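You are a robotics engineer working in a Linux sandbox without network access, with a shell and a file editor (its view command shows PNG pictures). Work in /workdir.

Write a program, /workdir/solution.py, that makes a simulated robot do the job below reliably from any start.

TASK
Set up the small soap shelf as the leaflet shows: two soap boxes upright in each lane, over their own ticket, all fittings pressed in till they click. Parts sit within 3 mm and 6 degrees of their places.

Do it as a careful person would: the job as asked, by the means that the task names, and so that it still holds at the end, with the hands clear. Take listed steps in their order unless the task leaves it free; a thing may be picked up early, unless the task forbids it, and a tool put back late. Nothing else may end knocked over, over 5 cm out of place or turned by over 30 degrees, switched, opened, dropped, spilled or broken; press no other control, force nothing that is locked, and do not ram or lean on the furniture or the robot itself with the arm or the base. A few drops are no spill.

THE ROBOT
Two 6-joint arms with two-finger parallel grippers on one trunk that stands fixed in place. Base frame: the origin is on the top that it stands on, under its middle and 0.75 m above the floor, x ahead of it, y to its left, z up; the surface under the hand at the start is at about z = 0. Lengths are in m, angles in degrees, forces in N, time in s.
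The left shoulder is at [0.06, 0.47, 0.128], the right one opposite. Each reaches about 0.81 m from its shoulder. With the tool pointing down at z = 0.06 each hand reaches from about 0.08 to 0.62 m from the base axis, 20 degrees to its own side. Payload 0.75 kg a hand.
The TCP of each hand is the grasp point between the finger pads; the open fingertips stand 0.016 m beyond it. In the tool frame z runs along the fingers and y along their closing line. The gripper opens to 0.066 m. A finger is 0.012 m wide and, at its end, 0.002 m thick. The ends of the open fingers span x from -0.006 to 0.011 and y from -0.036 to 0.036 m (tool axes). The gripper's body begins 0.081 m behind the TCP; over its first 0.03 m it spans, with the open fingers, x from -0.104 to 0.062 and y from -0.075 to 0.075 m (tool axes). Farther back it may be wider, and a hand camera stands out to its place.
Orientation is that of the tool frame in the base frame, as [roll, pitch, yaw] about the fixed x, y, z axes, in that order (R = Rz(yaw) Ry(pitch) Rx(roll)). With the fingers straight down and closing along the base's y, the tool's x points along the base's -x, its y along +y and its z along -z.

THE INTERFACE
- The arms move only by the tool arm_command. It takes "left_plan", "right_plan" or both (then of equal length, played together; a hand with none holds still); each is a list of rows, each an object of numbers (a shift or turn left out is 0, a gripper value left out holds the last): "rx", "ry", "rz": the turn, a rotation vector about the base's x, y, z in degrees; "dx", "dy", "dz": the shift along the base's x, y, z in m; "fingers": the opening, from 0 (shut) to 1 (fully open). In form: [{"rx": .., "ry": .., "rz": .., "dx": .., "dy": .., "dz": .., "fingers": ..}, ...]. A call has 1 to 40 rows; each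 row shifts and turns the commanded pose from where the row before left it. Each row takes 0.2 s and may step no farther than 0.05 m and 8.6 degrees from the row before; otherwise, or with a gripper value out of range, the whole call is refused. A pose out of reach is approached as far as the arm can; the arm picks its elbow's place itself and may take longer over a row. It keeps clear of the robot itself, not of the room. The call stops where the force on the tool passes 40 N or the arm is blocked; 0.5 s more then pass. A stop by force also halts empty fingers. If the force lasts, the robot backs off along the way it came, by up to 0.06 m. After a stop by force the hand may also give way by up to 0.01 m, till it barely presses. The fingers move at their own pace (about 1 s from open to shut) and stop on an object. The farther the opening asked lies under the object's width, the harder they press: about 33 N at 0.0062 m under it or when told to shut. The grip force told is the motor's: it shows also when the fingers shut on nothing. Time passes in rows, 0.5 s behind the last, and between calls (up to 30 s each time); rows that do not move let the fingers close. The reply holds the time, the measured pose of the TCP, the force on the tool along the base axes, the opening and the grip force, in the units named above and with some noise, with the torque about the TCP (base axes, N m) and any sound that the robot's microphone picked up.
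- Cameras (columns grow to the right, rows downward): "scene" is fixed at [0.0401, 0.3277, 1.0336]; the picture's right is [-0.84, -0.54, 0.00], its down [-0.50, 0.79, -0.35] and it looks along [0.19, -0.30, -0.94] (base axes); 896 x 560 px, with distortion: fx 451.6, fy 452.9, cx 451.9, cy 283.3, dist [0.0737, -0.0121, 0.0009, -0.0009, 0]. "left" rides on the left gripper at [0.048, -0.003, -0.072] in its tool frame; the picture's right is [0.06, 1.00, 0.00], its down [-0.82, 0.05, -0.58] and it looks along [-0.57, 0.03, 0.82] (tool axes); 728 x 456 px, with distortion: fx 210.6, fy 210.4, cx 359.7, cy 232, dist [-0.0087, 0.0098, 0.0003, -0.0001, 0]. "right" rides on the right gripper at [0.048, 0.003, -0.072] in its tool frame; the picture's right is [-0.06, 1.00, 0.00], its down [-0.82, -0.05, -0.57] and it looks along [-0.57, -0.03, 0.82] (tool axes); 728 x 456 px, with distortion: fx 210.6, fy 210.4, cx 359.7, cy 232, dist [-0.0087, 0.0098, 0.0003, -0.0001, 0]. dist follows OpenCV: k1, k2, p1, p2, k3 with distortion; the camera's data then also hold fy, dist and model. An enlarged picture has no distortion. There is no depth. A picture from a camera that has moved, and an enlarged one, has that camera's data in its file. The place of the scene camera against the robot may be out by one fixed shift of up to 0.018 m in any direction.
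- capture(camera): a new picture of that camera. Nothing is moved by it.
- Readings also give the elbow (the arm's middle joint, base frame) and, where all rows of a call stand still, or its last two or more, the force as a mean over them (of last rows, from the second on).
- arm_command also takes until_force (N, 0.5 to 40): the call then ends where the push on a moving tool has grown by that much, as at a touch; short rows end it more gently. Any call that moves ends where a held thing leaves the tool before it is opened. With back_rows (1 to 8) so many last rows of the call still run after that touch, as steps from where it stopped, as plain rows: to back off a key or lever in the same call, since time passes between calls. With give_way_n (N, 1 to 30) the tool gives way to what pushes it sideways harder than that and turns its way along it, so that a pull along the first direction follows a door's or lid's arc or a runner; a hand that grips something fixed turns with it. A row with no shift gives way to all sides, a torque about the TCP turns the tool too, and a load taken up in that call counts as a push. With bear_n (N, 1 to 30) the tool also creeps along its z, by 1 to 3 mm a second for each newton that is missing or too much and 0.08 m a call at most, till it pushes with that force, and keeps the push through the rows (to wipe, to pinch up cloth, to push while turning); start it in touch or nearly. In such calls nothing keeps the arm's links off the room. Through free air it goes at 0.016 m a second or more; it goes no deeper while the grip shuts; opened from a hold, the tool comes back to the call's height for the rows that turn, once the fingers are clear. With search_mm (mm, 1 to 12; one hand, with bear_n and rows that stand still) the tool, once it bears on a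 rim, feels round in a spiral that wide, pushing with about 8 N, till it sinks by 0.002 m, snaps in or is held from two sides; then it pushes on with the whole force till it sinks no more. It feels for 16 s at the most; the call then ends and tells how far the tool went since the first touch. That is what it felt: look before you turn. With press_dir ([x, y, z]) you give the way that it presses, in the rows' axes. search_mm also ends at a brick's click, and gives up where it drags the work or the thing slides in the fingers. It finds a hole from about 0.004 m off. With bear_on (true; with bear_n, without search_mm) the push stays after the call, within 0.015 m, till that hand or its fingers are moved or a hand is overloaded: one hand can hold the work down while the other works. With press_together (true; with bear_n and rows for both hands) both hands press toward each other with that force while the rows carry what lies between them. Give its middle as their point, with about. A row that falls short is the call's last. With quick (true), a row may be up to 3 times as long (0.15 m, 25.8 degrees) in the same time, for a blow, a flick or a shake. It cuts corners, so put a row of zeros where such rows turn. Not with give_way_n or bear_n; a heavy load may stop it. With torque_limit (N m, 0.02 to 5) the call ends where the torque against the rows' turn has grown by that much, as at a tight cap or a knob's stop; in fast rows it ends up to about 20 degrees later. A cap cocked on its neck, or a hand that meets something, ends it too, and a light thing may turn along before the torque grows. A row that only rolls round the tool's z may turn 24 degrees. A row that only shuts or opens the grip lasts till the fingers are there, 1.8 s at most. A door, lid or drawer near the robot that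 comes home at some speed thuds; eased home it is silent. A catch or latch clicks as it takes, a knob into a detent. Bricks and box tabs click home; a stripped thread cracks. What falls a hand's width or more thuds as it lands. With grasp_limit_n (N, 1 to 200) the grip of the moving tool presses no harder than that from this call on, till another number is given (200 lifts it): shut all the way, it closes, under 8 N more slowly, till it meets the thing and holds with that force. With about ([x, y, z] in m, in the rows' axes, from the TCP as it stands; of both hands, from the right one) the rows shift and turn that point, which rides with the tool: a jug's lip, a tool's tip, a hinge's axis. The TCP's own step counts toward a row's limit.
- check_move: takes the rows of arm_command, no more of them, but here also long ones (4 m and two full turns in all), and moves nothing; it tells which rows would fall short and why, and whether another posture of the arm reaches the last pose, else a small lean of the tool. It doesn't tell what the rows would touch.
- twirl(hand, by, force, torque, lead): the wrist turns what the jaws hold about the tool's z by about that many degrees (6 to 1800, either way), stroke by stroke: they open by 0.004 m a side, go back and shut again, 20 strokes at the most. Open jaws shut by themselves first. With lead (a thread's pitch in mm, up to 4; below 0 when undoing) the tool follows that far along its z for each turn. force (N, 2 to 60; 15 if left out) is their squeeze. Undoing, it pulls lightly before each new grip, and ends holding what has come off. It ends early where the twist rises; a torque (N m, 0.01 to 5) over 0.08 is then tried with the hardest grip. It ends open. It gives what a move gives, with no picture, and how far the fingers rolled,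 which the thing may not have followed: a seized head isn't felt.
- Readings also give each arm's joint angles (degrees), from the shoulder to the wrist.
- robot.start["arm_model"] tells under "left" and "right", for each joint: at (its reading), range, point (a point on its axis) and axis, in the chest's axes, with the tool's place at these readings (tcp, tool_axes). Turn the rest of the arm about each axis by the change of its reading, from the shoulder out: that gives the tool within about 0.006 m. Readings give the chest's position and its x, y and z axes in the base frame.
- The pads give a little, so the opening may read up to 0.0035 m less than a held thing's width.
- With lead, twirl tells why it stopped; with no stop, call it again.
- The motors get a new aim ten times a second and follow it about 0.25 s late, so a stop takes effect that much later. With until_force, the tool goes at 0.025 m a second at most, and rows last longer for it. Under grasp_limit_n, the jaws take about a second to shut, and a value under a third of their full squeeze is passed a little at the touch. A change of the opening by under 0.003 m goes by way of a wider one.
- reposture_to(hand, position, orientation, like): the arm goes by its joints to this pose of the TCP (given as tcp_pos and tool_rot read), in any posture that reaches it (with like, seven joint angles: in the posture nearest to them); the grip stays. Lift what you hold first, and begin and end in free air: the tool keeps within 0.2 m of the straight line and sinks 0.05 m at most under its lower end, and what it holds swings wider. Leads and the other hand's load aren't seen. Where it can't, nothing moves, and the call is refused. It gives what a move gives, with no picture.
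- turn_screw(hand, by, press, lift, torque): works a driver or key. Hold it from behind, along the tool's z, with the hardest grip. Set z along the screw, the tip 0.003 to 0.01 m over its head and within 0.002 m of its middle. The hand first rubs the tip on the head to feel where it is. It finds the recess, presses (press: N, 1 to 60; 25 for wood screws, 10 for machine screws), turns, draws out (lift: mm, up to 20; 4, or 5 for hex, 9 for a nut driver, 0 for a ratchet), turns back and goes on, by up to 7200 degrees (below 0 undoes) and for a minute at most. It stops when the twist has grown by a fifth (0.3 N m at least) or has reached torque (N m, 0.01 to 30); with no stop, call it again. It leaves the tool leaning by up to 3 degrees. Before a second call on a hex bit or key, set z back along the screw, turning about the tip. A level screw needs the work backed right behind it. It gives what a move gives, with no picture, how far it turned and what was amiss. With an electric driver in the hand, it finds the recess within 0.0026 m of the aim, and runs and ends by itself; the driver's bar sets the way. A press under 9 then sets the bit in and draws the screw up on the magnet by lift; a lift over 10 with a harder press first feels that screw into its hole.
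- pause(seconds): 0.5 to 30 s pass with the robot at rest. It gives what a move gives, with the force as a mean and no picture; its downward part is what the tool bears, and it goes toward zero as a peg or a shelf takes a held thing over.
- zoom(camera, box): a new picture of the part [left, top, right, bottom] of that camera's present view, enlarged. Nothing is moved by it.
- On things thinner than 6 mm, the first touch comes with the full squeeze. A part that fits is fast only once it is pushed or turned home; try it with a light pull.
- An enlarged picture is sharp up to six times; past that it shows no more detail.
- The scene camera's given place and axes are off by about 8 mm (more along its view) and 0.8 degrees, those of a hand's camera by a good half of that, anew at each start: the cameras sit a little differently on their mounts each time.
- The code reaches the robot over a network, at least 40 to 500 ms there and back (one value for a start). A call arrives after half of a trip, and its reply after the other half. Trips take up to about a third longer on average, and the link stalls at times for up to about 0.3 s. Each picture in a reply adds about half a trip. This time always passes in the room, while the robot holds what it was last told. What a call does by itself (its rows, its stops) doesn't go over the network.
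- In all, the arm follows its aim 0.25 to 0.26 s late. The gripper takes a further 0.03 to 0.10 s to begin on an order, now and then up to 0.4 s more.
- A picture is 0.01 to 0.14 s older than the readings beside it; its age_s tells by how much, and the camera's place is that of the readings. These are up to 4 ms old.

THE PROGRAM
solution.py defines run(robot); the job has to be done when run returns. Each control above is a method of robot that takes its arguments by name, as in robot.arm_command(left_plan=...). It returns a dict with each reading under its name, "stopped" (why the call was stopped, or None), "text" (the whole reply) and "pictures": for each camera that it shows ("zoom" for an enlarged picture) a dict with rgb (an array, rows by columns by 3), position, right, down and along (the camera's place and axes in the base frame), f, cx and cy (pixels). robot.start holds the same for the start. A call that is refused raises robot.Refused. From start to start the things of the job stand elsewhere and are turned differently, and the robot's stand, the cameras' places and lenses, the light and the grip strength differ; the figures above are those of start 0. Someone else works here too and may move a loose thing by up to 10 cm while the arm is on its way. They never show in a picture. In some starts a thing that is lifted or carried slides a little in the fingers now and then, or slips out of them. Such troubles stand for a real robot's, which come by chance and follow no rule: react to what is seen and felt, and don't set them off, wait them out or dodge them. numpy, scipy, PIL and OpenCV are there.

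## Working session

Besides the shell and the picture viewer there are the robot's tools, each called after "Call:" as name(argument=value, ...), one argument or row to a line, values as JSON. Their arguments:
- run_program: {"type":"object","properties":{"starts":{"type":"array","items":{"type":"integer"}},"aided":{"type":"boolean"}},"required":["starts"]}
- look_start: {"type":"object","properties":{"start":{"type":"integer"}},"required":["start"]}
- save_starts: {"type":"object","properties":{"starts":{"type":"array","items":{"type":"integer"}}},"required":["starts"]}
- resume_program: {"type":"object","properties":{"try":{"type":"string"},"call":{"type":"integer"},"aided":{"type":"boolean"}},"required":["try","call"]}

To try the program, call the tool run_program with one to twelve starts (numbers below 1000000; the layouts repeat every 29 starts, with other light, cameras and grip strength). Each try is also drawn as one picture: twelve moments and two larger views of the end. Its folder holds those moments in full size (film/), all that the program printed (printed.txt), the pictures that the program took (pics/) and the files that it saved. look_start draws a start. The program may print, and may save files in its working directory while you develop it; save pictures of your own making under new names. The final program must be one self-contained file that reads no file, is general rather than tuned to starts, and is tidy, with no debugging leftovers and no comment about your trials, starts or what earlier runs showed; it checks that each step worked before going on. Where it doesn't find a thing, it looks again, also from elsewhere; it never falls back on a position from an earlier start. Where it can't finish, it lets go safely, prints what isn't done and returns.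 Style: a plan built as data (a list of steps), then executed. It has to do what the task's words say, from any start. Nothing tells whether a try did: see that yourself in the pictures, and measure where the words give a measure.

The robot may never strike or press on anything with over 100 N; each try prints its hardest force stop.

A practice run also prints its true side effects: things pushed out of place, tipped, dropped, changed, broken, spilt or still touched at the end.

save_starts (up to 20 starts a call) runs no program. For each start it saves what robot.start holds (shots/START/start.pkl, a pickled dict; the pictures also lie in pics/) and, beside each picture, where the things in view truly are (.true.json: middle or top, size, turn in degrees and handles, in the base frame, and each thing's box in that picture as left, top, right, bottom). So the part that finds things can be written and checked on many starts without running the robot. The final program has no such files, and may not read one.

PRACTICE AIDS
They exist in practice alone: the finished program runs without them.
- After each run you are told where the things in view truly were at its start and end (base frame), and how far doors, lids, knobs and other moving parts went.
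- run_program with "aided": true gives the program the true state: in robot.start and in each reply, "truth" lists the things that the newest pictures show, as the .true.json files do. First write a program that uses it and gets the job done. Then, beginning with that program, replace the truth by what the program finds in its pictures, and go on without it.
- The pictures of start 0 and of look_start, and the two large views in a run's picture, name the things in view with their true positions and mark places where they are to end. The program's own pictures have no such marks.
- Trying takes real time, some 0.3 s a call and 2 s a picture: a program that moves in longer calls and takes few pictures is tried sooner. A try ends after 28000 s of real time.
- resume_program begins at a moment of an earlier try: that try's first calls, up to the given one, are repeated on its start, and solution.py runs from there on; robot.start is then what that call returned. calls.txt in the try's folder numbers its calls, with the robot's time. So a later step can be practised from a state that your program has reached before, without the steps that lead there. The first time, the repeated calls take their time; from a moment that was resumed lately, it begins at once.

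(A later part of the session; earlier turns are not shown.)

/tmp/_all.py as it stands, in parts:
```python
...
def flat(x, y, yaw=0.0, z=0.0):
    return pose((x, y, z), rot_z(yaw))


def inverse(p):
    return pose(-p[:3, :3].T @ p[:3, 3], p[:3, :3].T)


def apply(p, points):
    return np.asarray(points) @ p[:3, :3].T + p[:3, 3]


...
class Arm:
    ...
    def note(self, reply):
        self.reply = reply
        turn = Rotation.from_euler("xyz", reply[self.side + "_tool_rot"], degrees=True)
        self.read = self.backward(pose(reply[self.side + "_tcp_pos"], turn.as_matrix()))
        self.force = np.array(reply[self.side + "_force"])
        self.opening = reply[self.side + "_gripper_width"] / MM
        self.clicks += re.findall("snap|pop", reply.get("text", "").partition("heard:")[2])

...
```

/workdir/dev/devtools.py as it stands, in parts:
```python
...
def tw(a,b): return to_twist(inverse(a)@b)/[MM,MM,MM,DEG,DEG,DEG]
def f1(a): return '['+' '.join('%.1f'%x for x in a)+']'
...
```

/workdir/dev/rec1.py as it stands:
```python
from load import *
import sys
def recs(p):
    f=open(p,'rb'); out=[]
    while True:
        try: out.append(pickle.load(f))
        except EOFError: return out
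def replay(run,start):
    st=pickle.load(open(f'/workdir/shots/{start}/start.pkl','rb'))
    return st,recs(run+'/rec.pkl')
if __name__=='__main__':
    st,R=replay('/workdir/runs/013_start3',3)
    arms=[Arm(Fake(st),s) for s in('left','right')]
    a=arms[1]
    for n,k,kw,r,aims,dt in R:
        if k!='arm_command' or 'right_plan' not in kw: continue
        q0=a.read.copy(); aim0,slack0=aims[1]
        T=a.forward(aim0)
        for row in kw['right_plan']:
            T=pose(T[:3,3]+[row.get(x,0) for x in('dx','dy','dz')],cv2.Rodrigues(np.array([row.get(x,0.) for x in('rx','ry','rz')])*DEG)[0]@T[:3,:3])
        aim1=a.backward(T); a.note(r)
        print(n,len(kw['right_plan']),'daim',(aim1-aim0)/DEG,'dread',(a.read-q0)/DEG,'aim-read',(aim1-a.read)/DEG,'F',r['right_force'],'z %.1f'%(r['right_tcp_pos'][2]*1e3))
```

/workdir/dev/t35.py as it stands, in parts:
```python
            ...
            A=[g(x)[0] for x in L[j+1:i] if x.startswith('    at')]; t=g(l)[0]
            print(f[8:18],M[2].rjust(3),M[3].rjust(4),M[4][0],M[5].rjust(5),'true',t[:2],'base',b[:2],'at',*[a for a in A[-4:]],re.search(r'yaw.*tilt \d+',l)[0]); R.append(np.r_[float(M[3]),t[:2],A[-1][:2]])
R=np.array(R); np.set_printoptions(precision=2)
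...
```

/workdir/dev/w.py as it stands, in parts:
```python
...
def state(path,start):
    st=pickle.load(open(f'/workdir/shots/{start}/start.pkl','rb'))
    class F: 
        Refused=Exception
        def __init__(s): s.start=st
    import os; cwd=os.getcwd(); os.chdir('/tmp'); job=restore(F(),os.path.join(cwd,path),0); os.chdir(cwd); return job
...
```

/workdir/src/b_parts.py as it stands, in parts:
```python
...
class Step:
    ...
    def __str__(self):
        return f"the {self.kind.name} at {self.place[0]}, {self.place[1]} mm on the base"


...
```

```bash
cd /workdir; grep -E "^#|held|base |released|seen" runs/037_start47/log.txt | sed -E 's/ mm on the base//; s/call [0-9]+ t=[0-9]+ the //; s/ yaw.*tilt/ tilt/; s/\[[^]]*\] F.*released/rel/' | awk '/^#/{l=($0~/left/)} l' | cut -c1-120 | head -90; cd dev; python3 - <<'E'
from w import *
for run in sorted(glob.glob('../runs/037_*')):
    f=sorted(glob.glob(run+'/state*.pkl'))[0]; job=state(f,int(run.split('start')[-1])%29)
    print(run[-7:],*[(f1(a.offsets/DEG),f1(tw(a.given_mount,a.mount))) for a in job.arms])
E
```

```text
#1 divider at -126, 14 left final from [521.6 444.3 23.0] tips (0, 0, 18) slant 0/0
  seen 0.98 199 [-0.4 -5.0 -0.1 0.2 -0.1 1.4] | true-mine [-0.6 0.7 0.1] tilt 0 vs 0.3
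  held 0.59 86 [-0.3 0.1 0.3 0.2 -0.2 0.6] open 2.0 | true-mine [0.4 4.1 4.9] tilt 0 vs 0.2
  base 0.86 485 [0.4 -0.3 -0.3 -0.1 -0.0 -0.1]
    at [0.5 1.3 1.2] rel
#2 divider at -42, 14 left final from [135.7 157.9 23.0] tips (0, 0, 18) slant 0/0
  seen 0.99 209 [-0.9 -0.4 -0.1 0.2 0.0 0.5] | true-mine [0.6 -0.5 0.1] tilt 0 vs 0.2
  held 0.61 91 [-0.3 0.4 0.2 0.7 -0.1 0.7] open 2.0 | true-mine [0.0 4.6 5.9] tilt 0 vs 0.8
  base 0.72 603 [0.6 -0.2 -0.8 -0.0 -0.1 -0.1]
    at [-0.2 1.0 0.9] rel
#3 divider at 42, 14 left final from [229.9 258.5 23.0] tips (0, 0, 18) slant 15/15
  seen 0.99 202 [-0.4 0.5 -0.2 0.2 -0.2 0.4] | true-mine [-0.0 0.5 0.2] tilt 0 vs 0.3
  held 0.90 112 [-0.4 0.7 0.4 1.1 0.1 0.2] open 2.0 | true-mine [0.4 3.0 5.5] tilt 0 vs 1.4
  base 0.70 561 [0.1 -0.4 -0.5 0.0 -0.0 -0.1]
    at [0.2 -0.2 2.0] rel
#4 divider at 126, 14 left RELAY to [140.0 -100.0 0.0] from [335.1 341.1 23.0] tips (0, 0, 18) slant 10/10
  seen 0.98 200 [-0.1 -0.4 -0.1 0.2 -0.1 0.3] | true-mine [0.0 0.2 0.1] tilt 0 vs 0.2
  held 0.84 108 [-0.4 -0.2 0.2 -0.1 0.1 0.5] open 2.0 | true-mine [-0.9 3.2 5.4] tilt 1 vs 0.6
    at [0.7 2.0 1.0] rel
#6 front fence at -84, -36 left final from [532.3 352.9 13.5] tips (0, 0, 11) slant 0/0
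  seen 0.85 110 [-0.9 0.3 0.0 0.0 -0.0 0.7] | true-mine [0.5 0.3 0.5] tilt 0 vs 0.0
  held 0.82 68 [0.9 0.4 -0.3 -0.3 -0.0 0.7] open 2.0 | true-mine [3.9 -0.6 5.1] tilt 0 vs 0.2
  base 0.80 452 [0.5 -0.8 -0.7 -0.2 -0.1 -0.2]
    at [-0.9 0.5 1.4] rel
#7 front fence at 0, -36 left final from [322.8 223.7 13.5] tips (0, 0, 11) slant 0/0
  seen 0.92 126 [0.1 -0.1 -0.1 0.0 -0.0 -0.4] | true-mine [-0.4 -0.9 0.6] tilt 0 vs 0.0
  held 0.76 63 [0.2 0.4 -0.1 -0.0 0.0 0.4] open 2.0 | true-mine [4.2 -1.1 5.2] tilt 0 vs 0.3
  base 0.79 496 [0.8 -0.9 -0.5 -0.1 -0.1 -0.1]
    at [-0.4 0.3 1.5] rel
#8 front fence at 84, -36 left final from [441.2 558.7 13.5] tips (0, 0, 11) slant 20/20
  seen 0.91 126 [1.9 0.2 -0.1 0.2 -0.1 -1.3] | far
  held 0.92 44 [0.4 0.1 0.0 -0.4 -0.1 0.4] open 2.0 | far
  base 0.88 579 [0.5 -1.2 -1.0 -0.2 -0.1 -0.1]
    at [0.7 0.4 1.9] rel
#9 lavender box at -84, -18 left final from [151.6 16.3 25.9] tips (0, 0, 30) slant 0/0
  seen 0.97 204 [0.6 0.3 -0.2 -0.1 -0.1 -0.1] | true-mine [-0.1 -1.3 0.3] tilt 0 vs 0.1
  held 0.86 140 [3.7 0.8 4.7 0.1 0.1 -0.6] open 29.3 | true-mine [0.4 -1.0 1.1] tilt 0 vs 0.3
  held 0.92 148 [0.3 -0.1 0.6 -0.1 -0.1 0.2] open 29.3 | true-mine [-0.1 -0.6 0.3] tilt 0 vs 0.1
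  base 0.78 584 [0.2 -0.6 -0.2 -0.0 -0.0 -0.2]
  held 0.94 154 [-5.3 0.3 0.6 0.5 9.0 -0.1] open 29.3 | true-mine [0.4 0.3 1.3] tilt 10 vs 9.1
  held 0.90 146 [-0.2 0.0 -0.1 0.0 0.4 -0.0] open 29.3 | true-mine [0.2 -0.3 1.7] tilt 1 vs 0.3
  base 0.72 473 [-0.4 -0.4 -0.4 -0.1 0.1 -0.2]
    at [0.6 0.1 5.1] rel
#16 back stop at -84, 44.4 left final from [322.3 410.2 28.0] tips (0, 7.5, 29) slant 0/0
  seen 0.98 186 [1.0 -0.8 -0.3 -0.5 -0.1 -1.1] | true-mine [0.3 -0.7 0.3] tilt 0 vs 0.5
  held 0.92 121 [0.9 -2.8 0.7 -0.5 -0.5 0.1] open 3.0 | true-mine [0.1 -0.8 4.9] tilt 0 vs 0.7
  base 0.71 307 [0.3 -0.6 -1.4 -0.1 -0.1 -0.2]
  held 0.92 120 [0.1 -1.0 1.3 -1.0 -0.2 0.2] open 3.0 | true-mine [0.2 -0.5 3.6] tilt 0 vs 1.0
  base 0.74 343 [0.2 -0.2 -1.1 -0.0 -0.0 -0.3]
  held 0.89 115 [-0.1 -0.2 0.7 0.1 0.1 0.1] open 3.0 | true-mine [0.0 -0.3 2.9] tilt 1 vs 0.8
  base 0.74 362 [0.4 -0.4 -1.2 -0.1 -0.0 -0.2]
  held 0.97 125 [-0.1 -0.3 0.4 -0.1 0.1 0.1] open 3.0 | true-mine [0.3 -0.2 2.8] tilt 1 vs 0.2
  base 0.72 332 [0.6 -0.3 -1.4 -0.1 -0.1 -0.2]
  held 1.00 130 [-0.3 0.4 0.2 0.3 0.4 0.1] open 3.0 | true-mine [0.2 -0.6 2.2] tilt 0 vs 0.5
    at [2.5 0.9 2.6] rel
#17 back stop at -84, 44.4 left final from [438.0 330.1 28.0] tips (0, 7.5, 29) slant 5/5
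  seen 0.98 171 [-0.0 0.8 -0.2 0.3 0.2 -1.5] | far
  held 0.81 66 [-0.2 1.4 0.1 1.7 0.2 -0.1] open 3.0 | far
  base 0.69 403 [-0.3 -1.1 -0.3 -0.2 0.2 -0.2]
  held 0.96 65 [-0.2 -5.4 3.8 -10.3 0.2 0.1] open 3.0 | far
  held 0.90 61 [-0.2 -0.1 0.4 -0.6 0.1 -0.3] open 3.0 | far
  base 0.64 346 [-0.2 -0.7 -0.2 -0.1 0.2 -0.1]
    at [0.1 2.2 2.8] rel
#18 back stop at 0, 44.4 left final from [180.0 260.0 28.0] tips (0, 7.5, 29) slant 5/5
  seen 1.00 172 [0.0 5.4 -0.4 -0.5 0.1 -0.3] | true-mine [0.2 -0.2 0.4] tilt 0 vs 0.5
  held 0.93 116 [0.5 -2.5 0.9 0.0 -0.1 0.6] open 3.0 | true-mine [-0.3 -1.8 4.2] tilt 4 vs 3.8
  base 0.72 347 [0.5 -0.1 -0.4 -0.0 -0.0 -0.1]
    at [-0.0 -2.5 -0.4] rel
#19 back stop at 84, 44.4 left RELAY to [140.0 -60.0 0.0] from [603.1 319.8 28.0] tips (14, -12.5, 40) slant 5/5
  seen 0.99 165 [0.3 0.8 -0.2 -0.2 0.3 -0.2] | true-mine [0.3 -0.7 0.2] tilt 0 vs 0.4
  held 0.97 98 [1.8 0.7 -0.5 0.5 -1.7 0.2] open 2.5 | true-mine [3.9 -1.2 4.4] tilt 0 vs 1.9
    at [0.6 1.2 0.7] rel
#21 lavender ticket at -84, -64.7 left final from [440.3 148.7 15.5] tips (0, 1, 12) slant 0/0
  seen 0.94 143 [0.5 0.4 -0.2 -0.2 0.1 -1.4] | true-mine [0.5 0.4 0.7] tilt 0 vs 0.3
  held 0.90 72 [0.3 1.2 -0.3 1.2 -0.3 -0.1] open 53.0 | true-mine [-0.8 3.3 5.0] tilt 0 vs 1.1
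  base 0.83 252 [0.1 -1.1 -0.5 -0.2 -0.0 -0.1]
    at [-0.0 2.0 0.7] rel
#23 orange ticket at 84, -64.7 left RELAY to [140.0 60.0 0.0] from [473.9 277.9 15.5] tips (0, 1, 12) slant 5/5
  seen 1.00 122 [0.6 -0.7 -0.2 -0.0 0.1 -0.0] | far
  held 0.89 75 [-0.3 -0.9 0.2 -1.6 0.1 0.2] open 53.0 | far
    at [0.6 -1.7 1.2] rel
start36 ('[-0.1 0.1 0.1 0.2 -0.0 -0.1]', '[-0.5 1.2 -2.7 0.4 0.0 0.0]') ('[0.2 -0.0 0.2 -0.9 0.1 -1.7]', '[-0.1 -4.8 -7.0 -0.2 -0.4 -0.3]')
start39 ('[0.9 0.5 -0.3 -0.7 -1.8 -0.4]', '[2.8 -2.9 9.7 0.3 0.1 -0.0]') ('[0.3 0.5 -0.2 -2.8 1.1 -1.8]', '[-2.3 1.9 -1.1 0.0 -0.3 -0.2]')
start40 ('[-0.1 0.1 -0.2 -0.3 0.0 0.6]', '[-3.3 1.4 0.3 -0.1 -0.3 -0.1]') ('[0.6 0.3 -0.2 -1.5 -0.8 3.6]', '[-0.4 -3.1 -3.5 -0.3 -0.3 -0.1]')
start42 ('[-0.1 0.3 -0.4 -0.6 1.3 0.3]', '[3.0 -0.7 -14.5 -0.3 -0.3 -0.3]') ('[0.5 0.3 -0.1 -1.1 -0.4 -2.1]', '[-1.2 2.9 -8.1 -0.4 0.2 0.1]')
start43 ('[0.4 0.2 -0.1 -0.8 -1.5 5.5]', '[-3.0 1.6 3.0 -0.2 0.2 0.1]') ('[0.3 0.0 0.1 -1.2 -1.2 -2.3]', '[3.6 -2.1 -5.0 0.2 -0.1 -0.3]')
start45 ('[0.6 0.2 0.3 -1.0 -1.2 1.4]', '[0.4 3.5 8.9 0.3 0.4 0.2]') ('[-0.6 0.4 -0.2 0.9 0.9 3.8]', '[0.2 -5.1 4.6 -0.0 -0.2 0.0]')
start47 ('[-1.0 -0.0 0.4 -1.4 2.9 0.9]', '[3.1 -8.1 -16.7 0.6 0.0 -0.1]') ('[1.6 0.5 -0.3 -0.5 -3.6 2.9]', '[-0.3 -3.3 10.4 -0.3 0.1 0.2]')
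start48 ('[0.8 0.3 0.1 -2.7 0.5 -1.5]', '[3.1 3.5 -1.5 0.2 0.1 0.0]') ('[0.2 -0.1 -0.1 -0.1 0.2 4.1]', '[3.2 1.8 -1.9 -0.3 -0.2 -0.1]')
```

```bash
cd /workdir/dev; cat > t67.py <<'E'
from w import *
def trace(run,n0,n1,name,side):
    job=state(f'{run}/state{n0}.pkl',int(run.split('start')[-1])%29); a=job.arms[side=='right']; W=job.world; tb=None
    for n,k,kw,r,aims,dt in recs(run+'/rec.pkl'):
        T=r.get('truth') or []; T=T['things'] if isinstance(T,dict) else T
        for t in T:
            if 'base' in t['name']: tb=flat(*t['centre'][:2],t['yaw']*DEG)
        if n0<n<=n1:
            if side+'_tcp_pos' in r: a.note(r)
            tool=tb@inverse(W.base)@a.tool; c=[t for t in T if name in t['name']]
            if c:
                t=min(c,key=lambda t:np.linalg.norm(t['centre']-tool[:3,3]))
                print(n,k[:3],'tcp',f1(tool[:3,3]/MM),'part in tool',f1(apply(inverse(tool),t['centre'])/MM),'tilt',t['tilt'],'open %.0f'%a.opening,'q',f1(a.joints/DEG))
if __name__=='__main__': trace('../runs/'+sys.argv[1],int(sys.argv[2]),int(sys.argv[3]),*sys.argv[4:])
E
grep -E "^#[23] " ../runs/037_start47/log.txt | cut -c1-40; python3 t67.py 037_start47 $(grep -E "^#[23] " ../runs/037_start47/log.txt | awk '{print $3}') divider left
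```

```text
#2 call 99 t=262 the divider at -42, 14 
#3 call 115 t=292 the divider at 42, 14 
100 arm tcp [143.1 153.7 79.9] part in tool [3.0 -1.4 56.9] tilt 0 open 66 q [75.7 0.6 118.9 0.2 60.5 27.5]
101 cap tcp [143.1 153.7 79.9] part in tool [3.0 -1.4 56.9] tilt 0 open 66 q [75.7 0.6 118.9 0.2 60.5 27.5]
102 arm tcp [142.8 151.2 81.8] part in tool [5.0 0.8 58.8] tilt 0 open 22 q [75.9 0.6 118.4 0.2 60.5 28.1]
103 arm tcp [140.9 152.3 57.1] part in tool [2.4 1.0 34.1] tilt 0 open 22 q [76.2 3.4 120.4 0.1 56.6 28.8]
104 arm tcp [142.2 152.3 42.7] part in tool [3.3 -0.0 19.8] tilt 0 open 22 q [76.0 5.1 121.5 0.0 53.9 28.5]
105 arm tcp [141.9 152.1 34.2] part in tool [3.5 0.5 11.2] tilt 0 open 22 q [76.0 6.0 122.4 0.3 51.6 28.5]
106 arm tcp [142.0 152.4 33.7] part in tool [3.9 -0.5 10.7] tilt 0 open 2 q [76.0 6.1 122.4 0.3 51.7 28.6]
107 arm tcp [142.1 151.3 78.1] part in tool [4.0 -0.5 11.1] tilt 0 open 2 q [76.0 1.4 118.3 0.2 60.6 28.4]
108 arm tcp [344.6 42.5 101.2] part in tool [4.6 -0.5 10.2] tilt 0 open 2 q [56.0 32.5 66.8 -0.1 80.9 57.8]
109 cap tcp [344.6 42.5 101.2] part in tool [4.6 -0.5 10.2] tilt 0 open 2 q [56.0 32.5 66.8 -0.1 80.9 57.8]
110 arm tcp [344.1 41.2 68.0] part in tool [4.2 -0.2 10.0] tilt 1 open 2 q [56.2 33.6 71.3 -0.3 74.4 57.3]
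111 arm tcp [345.3 41.9 58.7] part in tool [3.4 0.1 10.6] tilt 1 open 2 q [56.1 34.3 72.0 -0.4 73.3 57.2]
112 arm tcp [345.9 42.2 47.4] part in tool [4.0 -0.1 10.4] tilt 0 open 2 q [55.9 34.8 73.2 -0.0 71.2 56.9]
113 arm tcp [345.9 42.2 47.4] part in tool [4.0 -0.1 10.4] tilt 0 open 2 q [55.9 34.7 73.4 -0.0 71.0 56.9]
114 arm tcp [346.1 42.2 47.7] part in tool [4.2 -0.1 10.6] tilt 0 open 22 q [55.9 34.7 73.5 -0.1 70.9 57.0]
115 arm tcp [345.7 42.3 93.9] part in tool [4.2 0.4 56.9] tilt 0 open 22 q [55.9 32.1 68.8 -0.0 78.2 57.1]
```

```bash
cd /workdir; ls; wc -l src/*; cat solution.py; cat src/h_plan.py
```

```text
dev
final.py
pics
runs
shots
solution.py
src
start0
     7 src/0_head.txt
   225 src/a_geometry.py
   187 src/b_parts.py
   284 src/c_vision.py
   237 src/d_arm.py
    72 src/e_base.py
   202 src/f_find.py
   133 src/g_world.py
   378 src/h_plan.py
   444 src/i_job.py
  2169 total
import sys; sys.path.insert(0,'/workdir/dev')
from devtools import *
def run(robot):
    init=Job.__init__
    def spy(s,r): init(s,r); DEV.job=s
    Job.__init__=spy
    core.run(Counted(robot)); print('cpu',round(time.process_time()))
# ---------------------------------------------------------------- choosing how to move a part

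CARRY = 0.12                # height of the fingertips, and of what they hold, on the way
TILTS = np.r_[-90:-20:10, -20:20:5, 20:91:10]
ASIDE = np.array([(0, 0)] + [spot for far in (8, 16, 28, 42) for spot in arc((0, 0), far, 0, 315, 8)]) * MM


@dataclass(frozen=True, eq=False)
class Hold:
    grip: Grip
    tool: np.ndarray        # the tool's pose in the part's frame
    cost: float = 0.0
    leeway: float = 0.0     # how much of the margins it may use up


@dataclass
class Move:
    arm: Arm
    thing: Thing
    hold: Hold
    take: list              # the tool's poses from above the part down to it
    opening: float          # of the fingers on that way
    way: list               # the part's poses from above its goal down to it
    step: Step = None       # what it completes; none for a stop on the table


@functools.lru_cache(None)
def holds(kind):
    """All the ways to hold a part with nothing but the pads touching it."""
    found = []
    for grip, sign, tilt in itertools.product(kind.grips, (1, -1), TILTS):
        closing = np.eye(3)[grip.axis] * sign
        axes = np.c_[np.cross(closing, grip.along), closing, grip.along] @ rot_y(tilt * DEG)
        tool = pose(np.array(grip.tips) * MM - axes @ TIPS, axes)
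        shut, opened = (gap((gripper(opening), tool), (kind.shape, np.eye(4)), 5 * MM)
                        for opening in (grip.width + 4, grip.width + 10))
        if shut > 0.9 * MM:
            eye = apply(tool, CAMERA)
            too_near = np.mean(np.linalg.norm(kind.shape.outline(eye)[0] - eye, axis=1) < NEAREST)
            found.append(Hold(grip, tool, grip.cost + 2 * (1 - opened / (5 * MM)) ** 2 + 6 * too_near ** 2))
    return found


def suits(hold, rest):
    """Whether a hold comes from above, and clear of the table, when the part lies like this."""
    tool = rest @ hold.tool
    return tool[2, 2] < -0.55 and apply(tool, gripper(hold.grip.opening).corners)[:, 2].min() > 2 * MM


@functools.lru_cache(None)
def stages(kind):
    """The ways to lie from which a part can be stood up: each with the number of moves that this
    takes, and the holds for the first of them."""
    found, left = [(kind.shape.rests[0], 0, [])], kind.shape.rests[1:]
    for moves in (1, 2):
        useful = [hold for hold in holds(kind) if any(suits(hold, rest) for rest, *_ in found)]
        for rest in left:
            if onward := [hold for hold in useful if suits(hold, rest)]:
                found.append((rest, moves, onward))
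        left = [rest for rest in left if not any(rest is stage[0] for stage in found)]
    return found


def way_down(kind, placed):
    """The poses of a part on its way down to the table."""
    top = np.ptp(apply(placed, kind.shape.corners)[:, 2])
    return [raised(placed, height) for height in (max(top - 8 * MM, 40 * MM), 20 * MM, 8 * MM, 0)]


def rise(kind, placed, hold):
    """How far the fingers must rise from a hold to be well above the part."""
    top = apply(placed, kind.shape.corners)[:, 2].max()
    return max(top + 18 * MM - apply(placed @ hold.tool, TIPS)[2], 45 * MM)


def rising(kind, placed, hold, up=(0, 0, 1)):
    return [shifted(placed, np.multiply(up, far)) for far in (rise(kind, placed, hold) / up[2], 20 * MM, 0)]


def strain(arm, tool, fine=True):
    """How awkward a pose is for an arm; infinite out of reach. A stretched arm is poor at fine work."""
    slant = math.degrees(math.acos(min(-tool[2, 2], 1)))
    if slant > 62:
        return np.inf
    q = arm.backward(tool)
    spare = arm.spare(q) / DEG
    if spare < 1.5:
        return np.inf
    return ((slant / 32) ** 2 + max(1 - spare / 14, 0) ** 2 * 2 + (q[5] / np.pi) ** 2 * 0.3
            + fine * (max(62 - q[2] / DEG, 0) / 14) ** 2)


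def within_reach(arm, placed, tool):
    """A part's pose, leant towards the shoulder if the arm that holds it needs that."""
    across = np.cross((0, 0, 1), unit((arm.shoulder - placed[:3, 3]) * (1, 1, 0)))
    for lean in (0, 4, 8, 12):
        leant = pose(placed[:3, 3], cv2.Rodrigues(across * lean * DEG)[0] @ placed[:3, :3])
        if arm.backward(leant @ tool)[2] > LOWEST[2] + 12 * DEG:
            break
    return leant


def squeeze(world, arm, tools, opening, ignore, leeway):
    """How cramped some poses are; infinite where one of them touches."""
    least = 8 * MM
    for tool in tools:
        least = min(least, world.arm_clearance(arm, arm.backward(tool), opening, ignore))
        if least < -leeway:
            return np.inf
    return (1 - least / (8 * MM)) ** 2 * 2


def climb(world, arm, tool, opening, thing=None, held=None):
    """Postures from a pose up to carrying height, as steep as reach and room allow; none if it is shut in."""
    lowest = apply(tool, TIPS)[2] if held is None else apply(tool @ held, thing.kind.shape.corners)[:, 2].min()
    path, height = [arm.backward(tool)], max(CARRY - lowest, 0)
    needed = min(world.arm_clearance(arm, path[0], opening, thing, held), 0) - 0.1 * MM
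    count = int(np.ceil(height / (25 * MM)))
    for _ in range(count):
        for aside in ASIDE:
            higher = shifted(tool, (*aside, height / count))
            q = arm.backward(higher)
            if arm.spare(q) > DEG and world.arm_clearance(arm, q, opening, thing, held) > needed:
                break
        else:
            return None
        path, tool = path + [q], higher
    return path


class Option:
    """A hold at one end of a move. Whether it has room is worked out only when asked."""

    def __init__(self, world, arm, thing, hold, way, opening, extra=0.0):
        self.world, self.arm, self.thing, self.hold = world, arm, thing, hold
        self.way, self.opening = way, opening
        tool = way[-1] @ hold.tool
        self.strain = strain(arm, tool)
        if self.strain < np.inf:
            self.way = [within_reach(arm, way[0], hold.tool), *way[1:]]
            self.strain = max(self.strain, *(strain(arm, stop @ hold.tool, False) for stop in self.way[:2]))
            self.strain += hold.cost / 2 + extra + 1.5 * sum(
                np.less(apart(tool, mishap), (25 * MM, 14 * DEG)).all() for mishap in world.mishaps)

    def cost(self):
        tools = [stop @ self.hold.tool for stop in self.way[::-1]]
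        cost = self.strain + squeeze(self.world, self.arm, tools, self.opening, self.thing, self.hold.leeway)
        free = cost < np.inf and climb(self.world, self.arm, tools[-1], self.opening, self.thing,
                                       inverse(self.hold.tool))
        return cost if free else np.inf


def take_options(world, arms, thing, placed):
    """Ways to take a part; where they are poor, also with the fingers leaning, which tip it a little."""
    options, top = [], apply(placed, thing.kind.shape.corners)[:, 2].max()
    for leans in ((0,), (-8, 8), (-16, 16)):
        for arm, hold, lean in itertools.product(arms, holds(thing.kind), leans):
            grip = hold.grip
            tips, axis = np.array(grip.tips) * MM, np.cross(placed[2, :3], np.eye(3)[grip.axis])
            tipped = placed @ pose(tips) @ from_twist(np.r_[0, 0, 0, axis * lean * DEG]) @ pose(-tips)
            opening = grip.opening + 2 * round((top - apply(placed, tips)[2]) / MM * abs(lean) * DEG)
            up = unit((0, 0, 1) - placed[:3, grip.axis] * placed[2, grip.axis])
            if (tipped @ hold.tool)[2, 2] < -0.4 and up[2] > 0.6 and opening <= FULL_OPENING:
                options.append(Option(world, arm, thing, hold, rising(thing.kind, tipped, hold, up), opening,
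                                      abs(lean) / 6))
        options = [option for option in options if option.strain < np.inf]
        if cheapest([[option] for option in options], 2.5)[1]:
            break
    return options


def seat_options(world, arms, thing, step, choice):
    turns = [np.eye(4)] + [flat(0, 0, np.pi)] * thing.kind.two_faced
    options = (Option(world, arm, thing, hold, [world.base @ step.seat @ stop @ turn for stop in step.way],
                      step.opening(hold.grip))
               for arm in arms for hold in choice for turn in turns)
    return [option for option in options if option.strain < np.inf]


def pairs(takes, puts):
    """The moves that use one arm and one hold at both ends."""
    by_hold = {}
    for put in puts:
        by_hold.setdefault((put.arm, put.hold), []).append(put)
    return [(take, put) for take in takes for put in by_hold.get((take.arm, take.hold), ())]


def cheapest(chains, limit=np.inf):
    """The chain of options that costs least, with its cost."""
    best = (limit, None)
    for bound, chain in sorted(((sum(o.strain for o in chain), chain) for chain in chains),
                               key=lambda item: item[0]):
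        if bound >= best[0]:
            break
        for option in chain:
            bound += option.cost - option.strain
            if bound >= best[0]:
                break
        else:
            best = (bound, chain)
    return best


def free_places(world, thing):
    """Where on the table a thing could stand, each with how crowded it is there."""
    spots = np.array(list(itertools.product(np.arange(0.14, 0.6, 0.04), np.arange(-0.38, 0.4, 0.04), [0])))
    room = np.full(len(spots), 0.09)
    for shape, placed in world.fixed + [other.body for other in world.things if other is not thing]:
        room = np.minimum(room, shape.distance(apply(inverse(placed), spots + (0, 0, CELL))))
    return [(flat(x, y, yaw * DEG), (0.09 - free) * 20)
            for (x, y, _), free in zip(spots, room) if free > 0.03 for yaw in range(0, 360, 30)]


def best_of(options, count, limit):
    chosen = []
    for option in sorted(options, key=lambda option: option.strain):
        if len(chosen) < count and option.strain < limit and option.cost < limit:
            chosen.append(option)
    return chosen


def stop_over(world, later, thing, takes, rest, onward, limit, keep_off):
    """The cheapest move to the table after which one of the onward holds can take the part later on."""
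    ranked = []
    for spot, crowding in free_places(world, thing) if takes and onward else ():
        if keep_off is None or np.linalg.norm(spot[:3, 3] - keep_off) > 0.17:
            placed = spot @ rest
            first = min(take.cost + strain(take.arm, placed @ take.hold.tool) for take in takes)
            if first < limit:
                second = min(cost + strain(arm, placed @ hold.tool) for arm, hold, cost in onward)
                ranked.append((crowding + first + second, crowding, placed))
    best = (limit, None)
    for rank, (bound, crowding, placed) in enumerate(sorted(ranked, key=lambda item: item[0])[:600]):
        if bound >= best[0] - 0.3 or (best[1] and rank > 60):
            break
        if world.clearance((thing.kind.shape, raised(placed, MM)), thing, table=False) < 12 * MM:
            continue
        down = way_down(thing.kind, placed)
        first, chain = cheapest(pairs(takes, [
            Option(world, take.arm, thing, take.hold, down, take.hold.grip.opening, crowding)
            for take in takes]), best[0])
        if chain:
            second, goes_on = cheapest(
                ([Option(later, arm, thing, hold, rising(thing.kind, placed, hold), hold.grip.opening, cost)]
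                 for arm, hold, cost in onward), best[0] - first)
            if goes_on:
                best = (first + second, as_move(*chain))
    return best


def relay(world, later, arms, thing, step, limit, keep_off=None):
    """The cheapest move to a stop on the table from which a part can later go to its place.

    A fallen part that cannot be stood up at once is turned part of the way."""
    takes, best = take_options(world, arms, thing, thing.pose), (limit, None)
    for rest, moves, choice in stages(thing.kind)[:1 if thing.upright else None]:
        if moves:
            onward = [(arm, hold, 5 * moves) for arm in arms for hold in choice]
        else:
            onward = [(arm, put.hold, put.cost) for arm in arms for put in best_of(
                seat_options(later, [arm], thing, step, holds(thing.kind)), 5, limit)]
        fitting = best_of([take for take in takes if suits(take.hold, rest)], 14, limit)
        best = min(best, stop_over(world, later, thing, fitting, rest, onward, best[0], keep_off),
                   key=lambda found: found[0])
    return best


def as_move(take, put, step=None):
    return Move(take.arm, take.thing, take.hold, [stop @ take.hold.tool for stop in take.way],
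                take.opening, put.way, step)


def easiest_take(world, arms, thing):
    return cheapest([option] for option in take_options(world, arms, thing, thing.pose))[0]


def fetching(world, arms, thing, limit, keep_off=None):
    """A move that brings a part to where it is easy to take when its turn comes."""
    step, later = world.at_turn_of(thing.kind)
    return relay(world, later, arms, thing, step, limit, keep_off)[1]


def early_move(world, arms):
    """A move for a part that the shelf would hem in before its turn, if there is one."""
    for thing in world.loose:
        then = easiest_take(world.at_turn_of(thing.kind)[1], arms, thing)
        if then > 4 and then > easiest_take(world, arms, thing) + 2:
            move = fetching(world, arms, thing, 20)
            if move:
                return move


def next_move(world, arms, step):
    """The best move towards a step: straight to its place, to a stop on the table, or making room."""
    parts = [thing for thing in world.loose if thing.kind is step.kind]
    parts = [thing for thing in parts if gap(thing.body, (BASE, world.base)) < 3 * MM
             or thing.middle[2] > 0.055 or not thing.upright] or parts
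    cost, chain = cheapest([pair for thing in parts if thing.upright for pair in pairs(
        take_options(world, arms, thing, thing.pose), seat_options(world, arms, thing, step, holds(step.kind)))])
    move = chain and as_move(*chain, step)
    for thing in parts:
        if cost > 4:
            longer, first = relay(world, world, arms, thing, step, min(cost - 2, 20))
            if first:
                cost, move = longer + 2, first
    for thing in parts:
        for other in sorted(world.loose, key=lambda other: np.linalg.norm(other.middle - thing.middle))[1:5]:
            if not move and easiest_take(
                    world.having([t for t in world.things if t is not other]), arms, thing) < np.inf:
                move = fetching(world, arms, other, 20, thing.middle)
    if not move:
        raise Trouble(f"no {step.kind.name} can be brought to its place")
    return move


def ways_on(world, load, step):
    """The way for a part that is in the hand already: to a step's place, or else to the table."""
    arm, thing = load.arm, load.thing
    hold = Hold(load.grip, inverse(load.pose), leeway=1.5 * MM)
    if step:
        _, chain = cheapest([option] for option in seat_options(world, [arm], thing, step, [hold]))
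        if chain:
            return chain[0].way, step
    places = [(spot @ rest, crowding + 5 * moves) for rest, moves, _ in stages(thing.kind) if suits(hold, rest)
              for spot, crowding in free_places(world, thing)]
    _, chain = cheapest(
        [Option(world, arm, thing, hold, way_down(thing.kind, placed), load.grip.opening, cost)]
        for placed, cost in places + load.stop_over
        if world.clearance((thing.kind.shape, raised(placed, MM)), thing, table=False) > 12 * MM)
    if not chain:
        raise Trouble(f"there is no room to set the {thing.kind.name} down")
    return chain[0].way, None


def route(world, arm, start, goal, opening, thing=None, held=None):
    """Postures that lead from one to another clear of everything, as directly as can be."""
    def room(path):
        least = 0.02
        for a, b in zip(path, path[1:]):
            for q in np.linspace(a, b, int(np.abs((b - a) * (2, 2, 2, 1, 1, 0.5)).max() / (6 * DEG)) + 2)[1:-1]:
                least = min(least, world.arm_clearance(arm, q, opening, thing, held))
        return least

    def drawn_in(q):
        return np.r_[q[0], PARKED[1:5], q[5]]

    middle = (start + goal) / 2
    paths = [[start, goal], [start, arm.backward(raised(arm.forward(middle), 0.04)), goal],
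             [start, middle - (12 * DEG, 0, 0, 0, 0, 0), goal],
             [start, drawn_in(middle), goal], [start, drawn_in(start), drawn_in(goal), goal]]
    rooms = []
    for path in paths:
        rooms.append(room(path) if min(map(arm.spare, path[1:-1]), default=1) > 0 else -1)
        if rooms[-1] > 8 * MM:
            break
    if max(rooms) < min(world.arm_clearance(arm, start, opening, thing, held), 0) - 4 * MM:
        raise NoWay(f"no free way for the {arm.side} arm")
    return paths[int(np.argmax(rooms))][1:]


def vantages(world, arm, target, count, besides=()):
    """Some postures, unlike each other and those besides, from which the camera sees a point."""
    found = []
    for yaw, tilt, lean, side, far in itertools.product(
            range(0, 360, 24), (-30, -15, 0, 20), (-15, 0, 15), (-0.6, 0, 0.6), (0.24, 0.3)):
        axes = pointing_down(yaw * DEG, tilt * DEG, lean * DEG)
        tool = pose(target - axes @ apply(arm.mount, unit(np.array([side, -0.55, 1])) * far), axes)
        if tool[2, 3] > CARRY + 0.03 and arm.spare(q := arm.backward(tool)) > 5 * DEG:
            found.append(q)
    chosen = []
    while found and len(chosen) < count:
        others = np.array([*besides, *chosen] or [PARKED])
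        unlike = np.linalg.norm((np.array(found)[:, None] - others) * (2, 2, 2, 2, 2, 0.6), axis=2).min(1)
        q = found.pop(int(unlike.argmax()))
        if world.arm_clearance(arm, q, FULL_OPENING) > 15 * MM:
            chosen.append(q)
    return sorted(chosen, key=lambda q: q[5])
```

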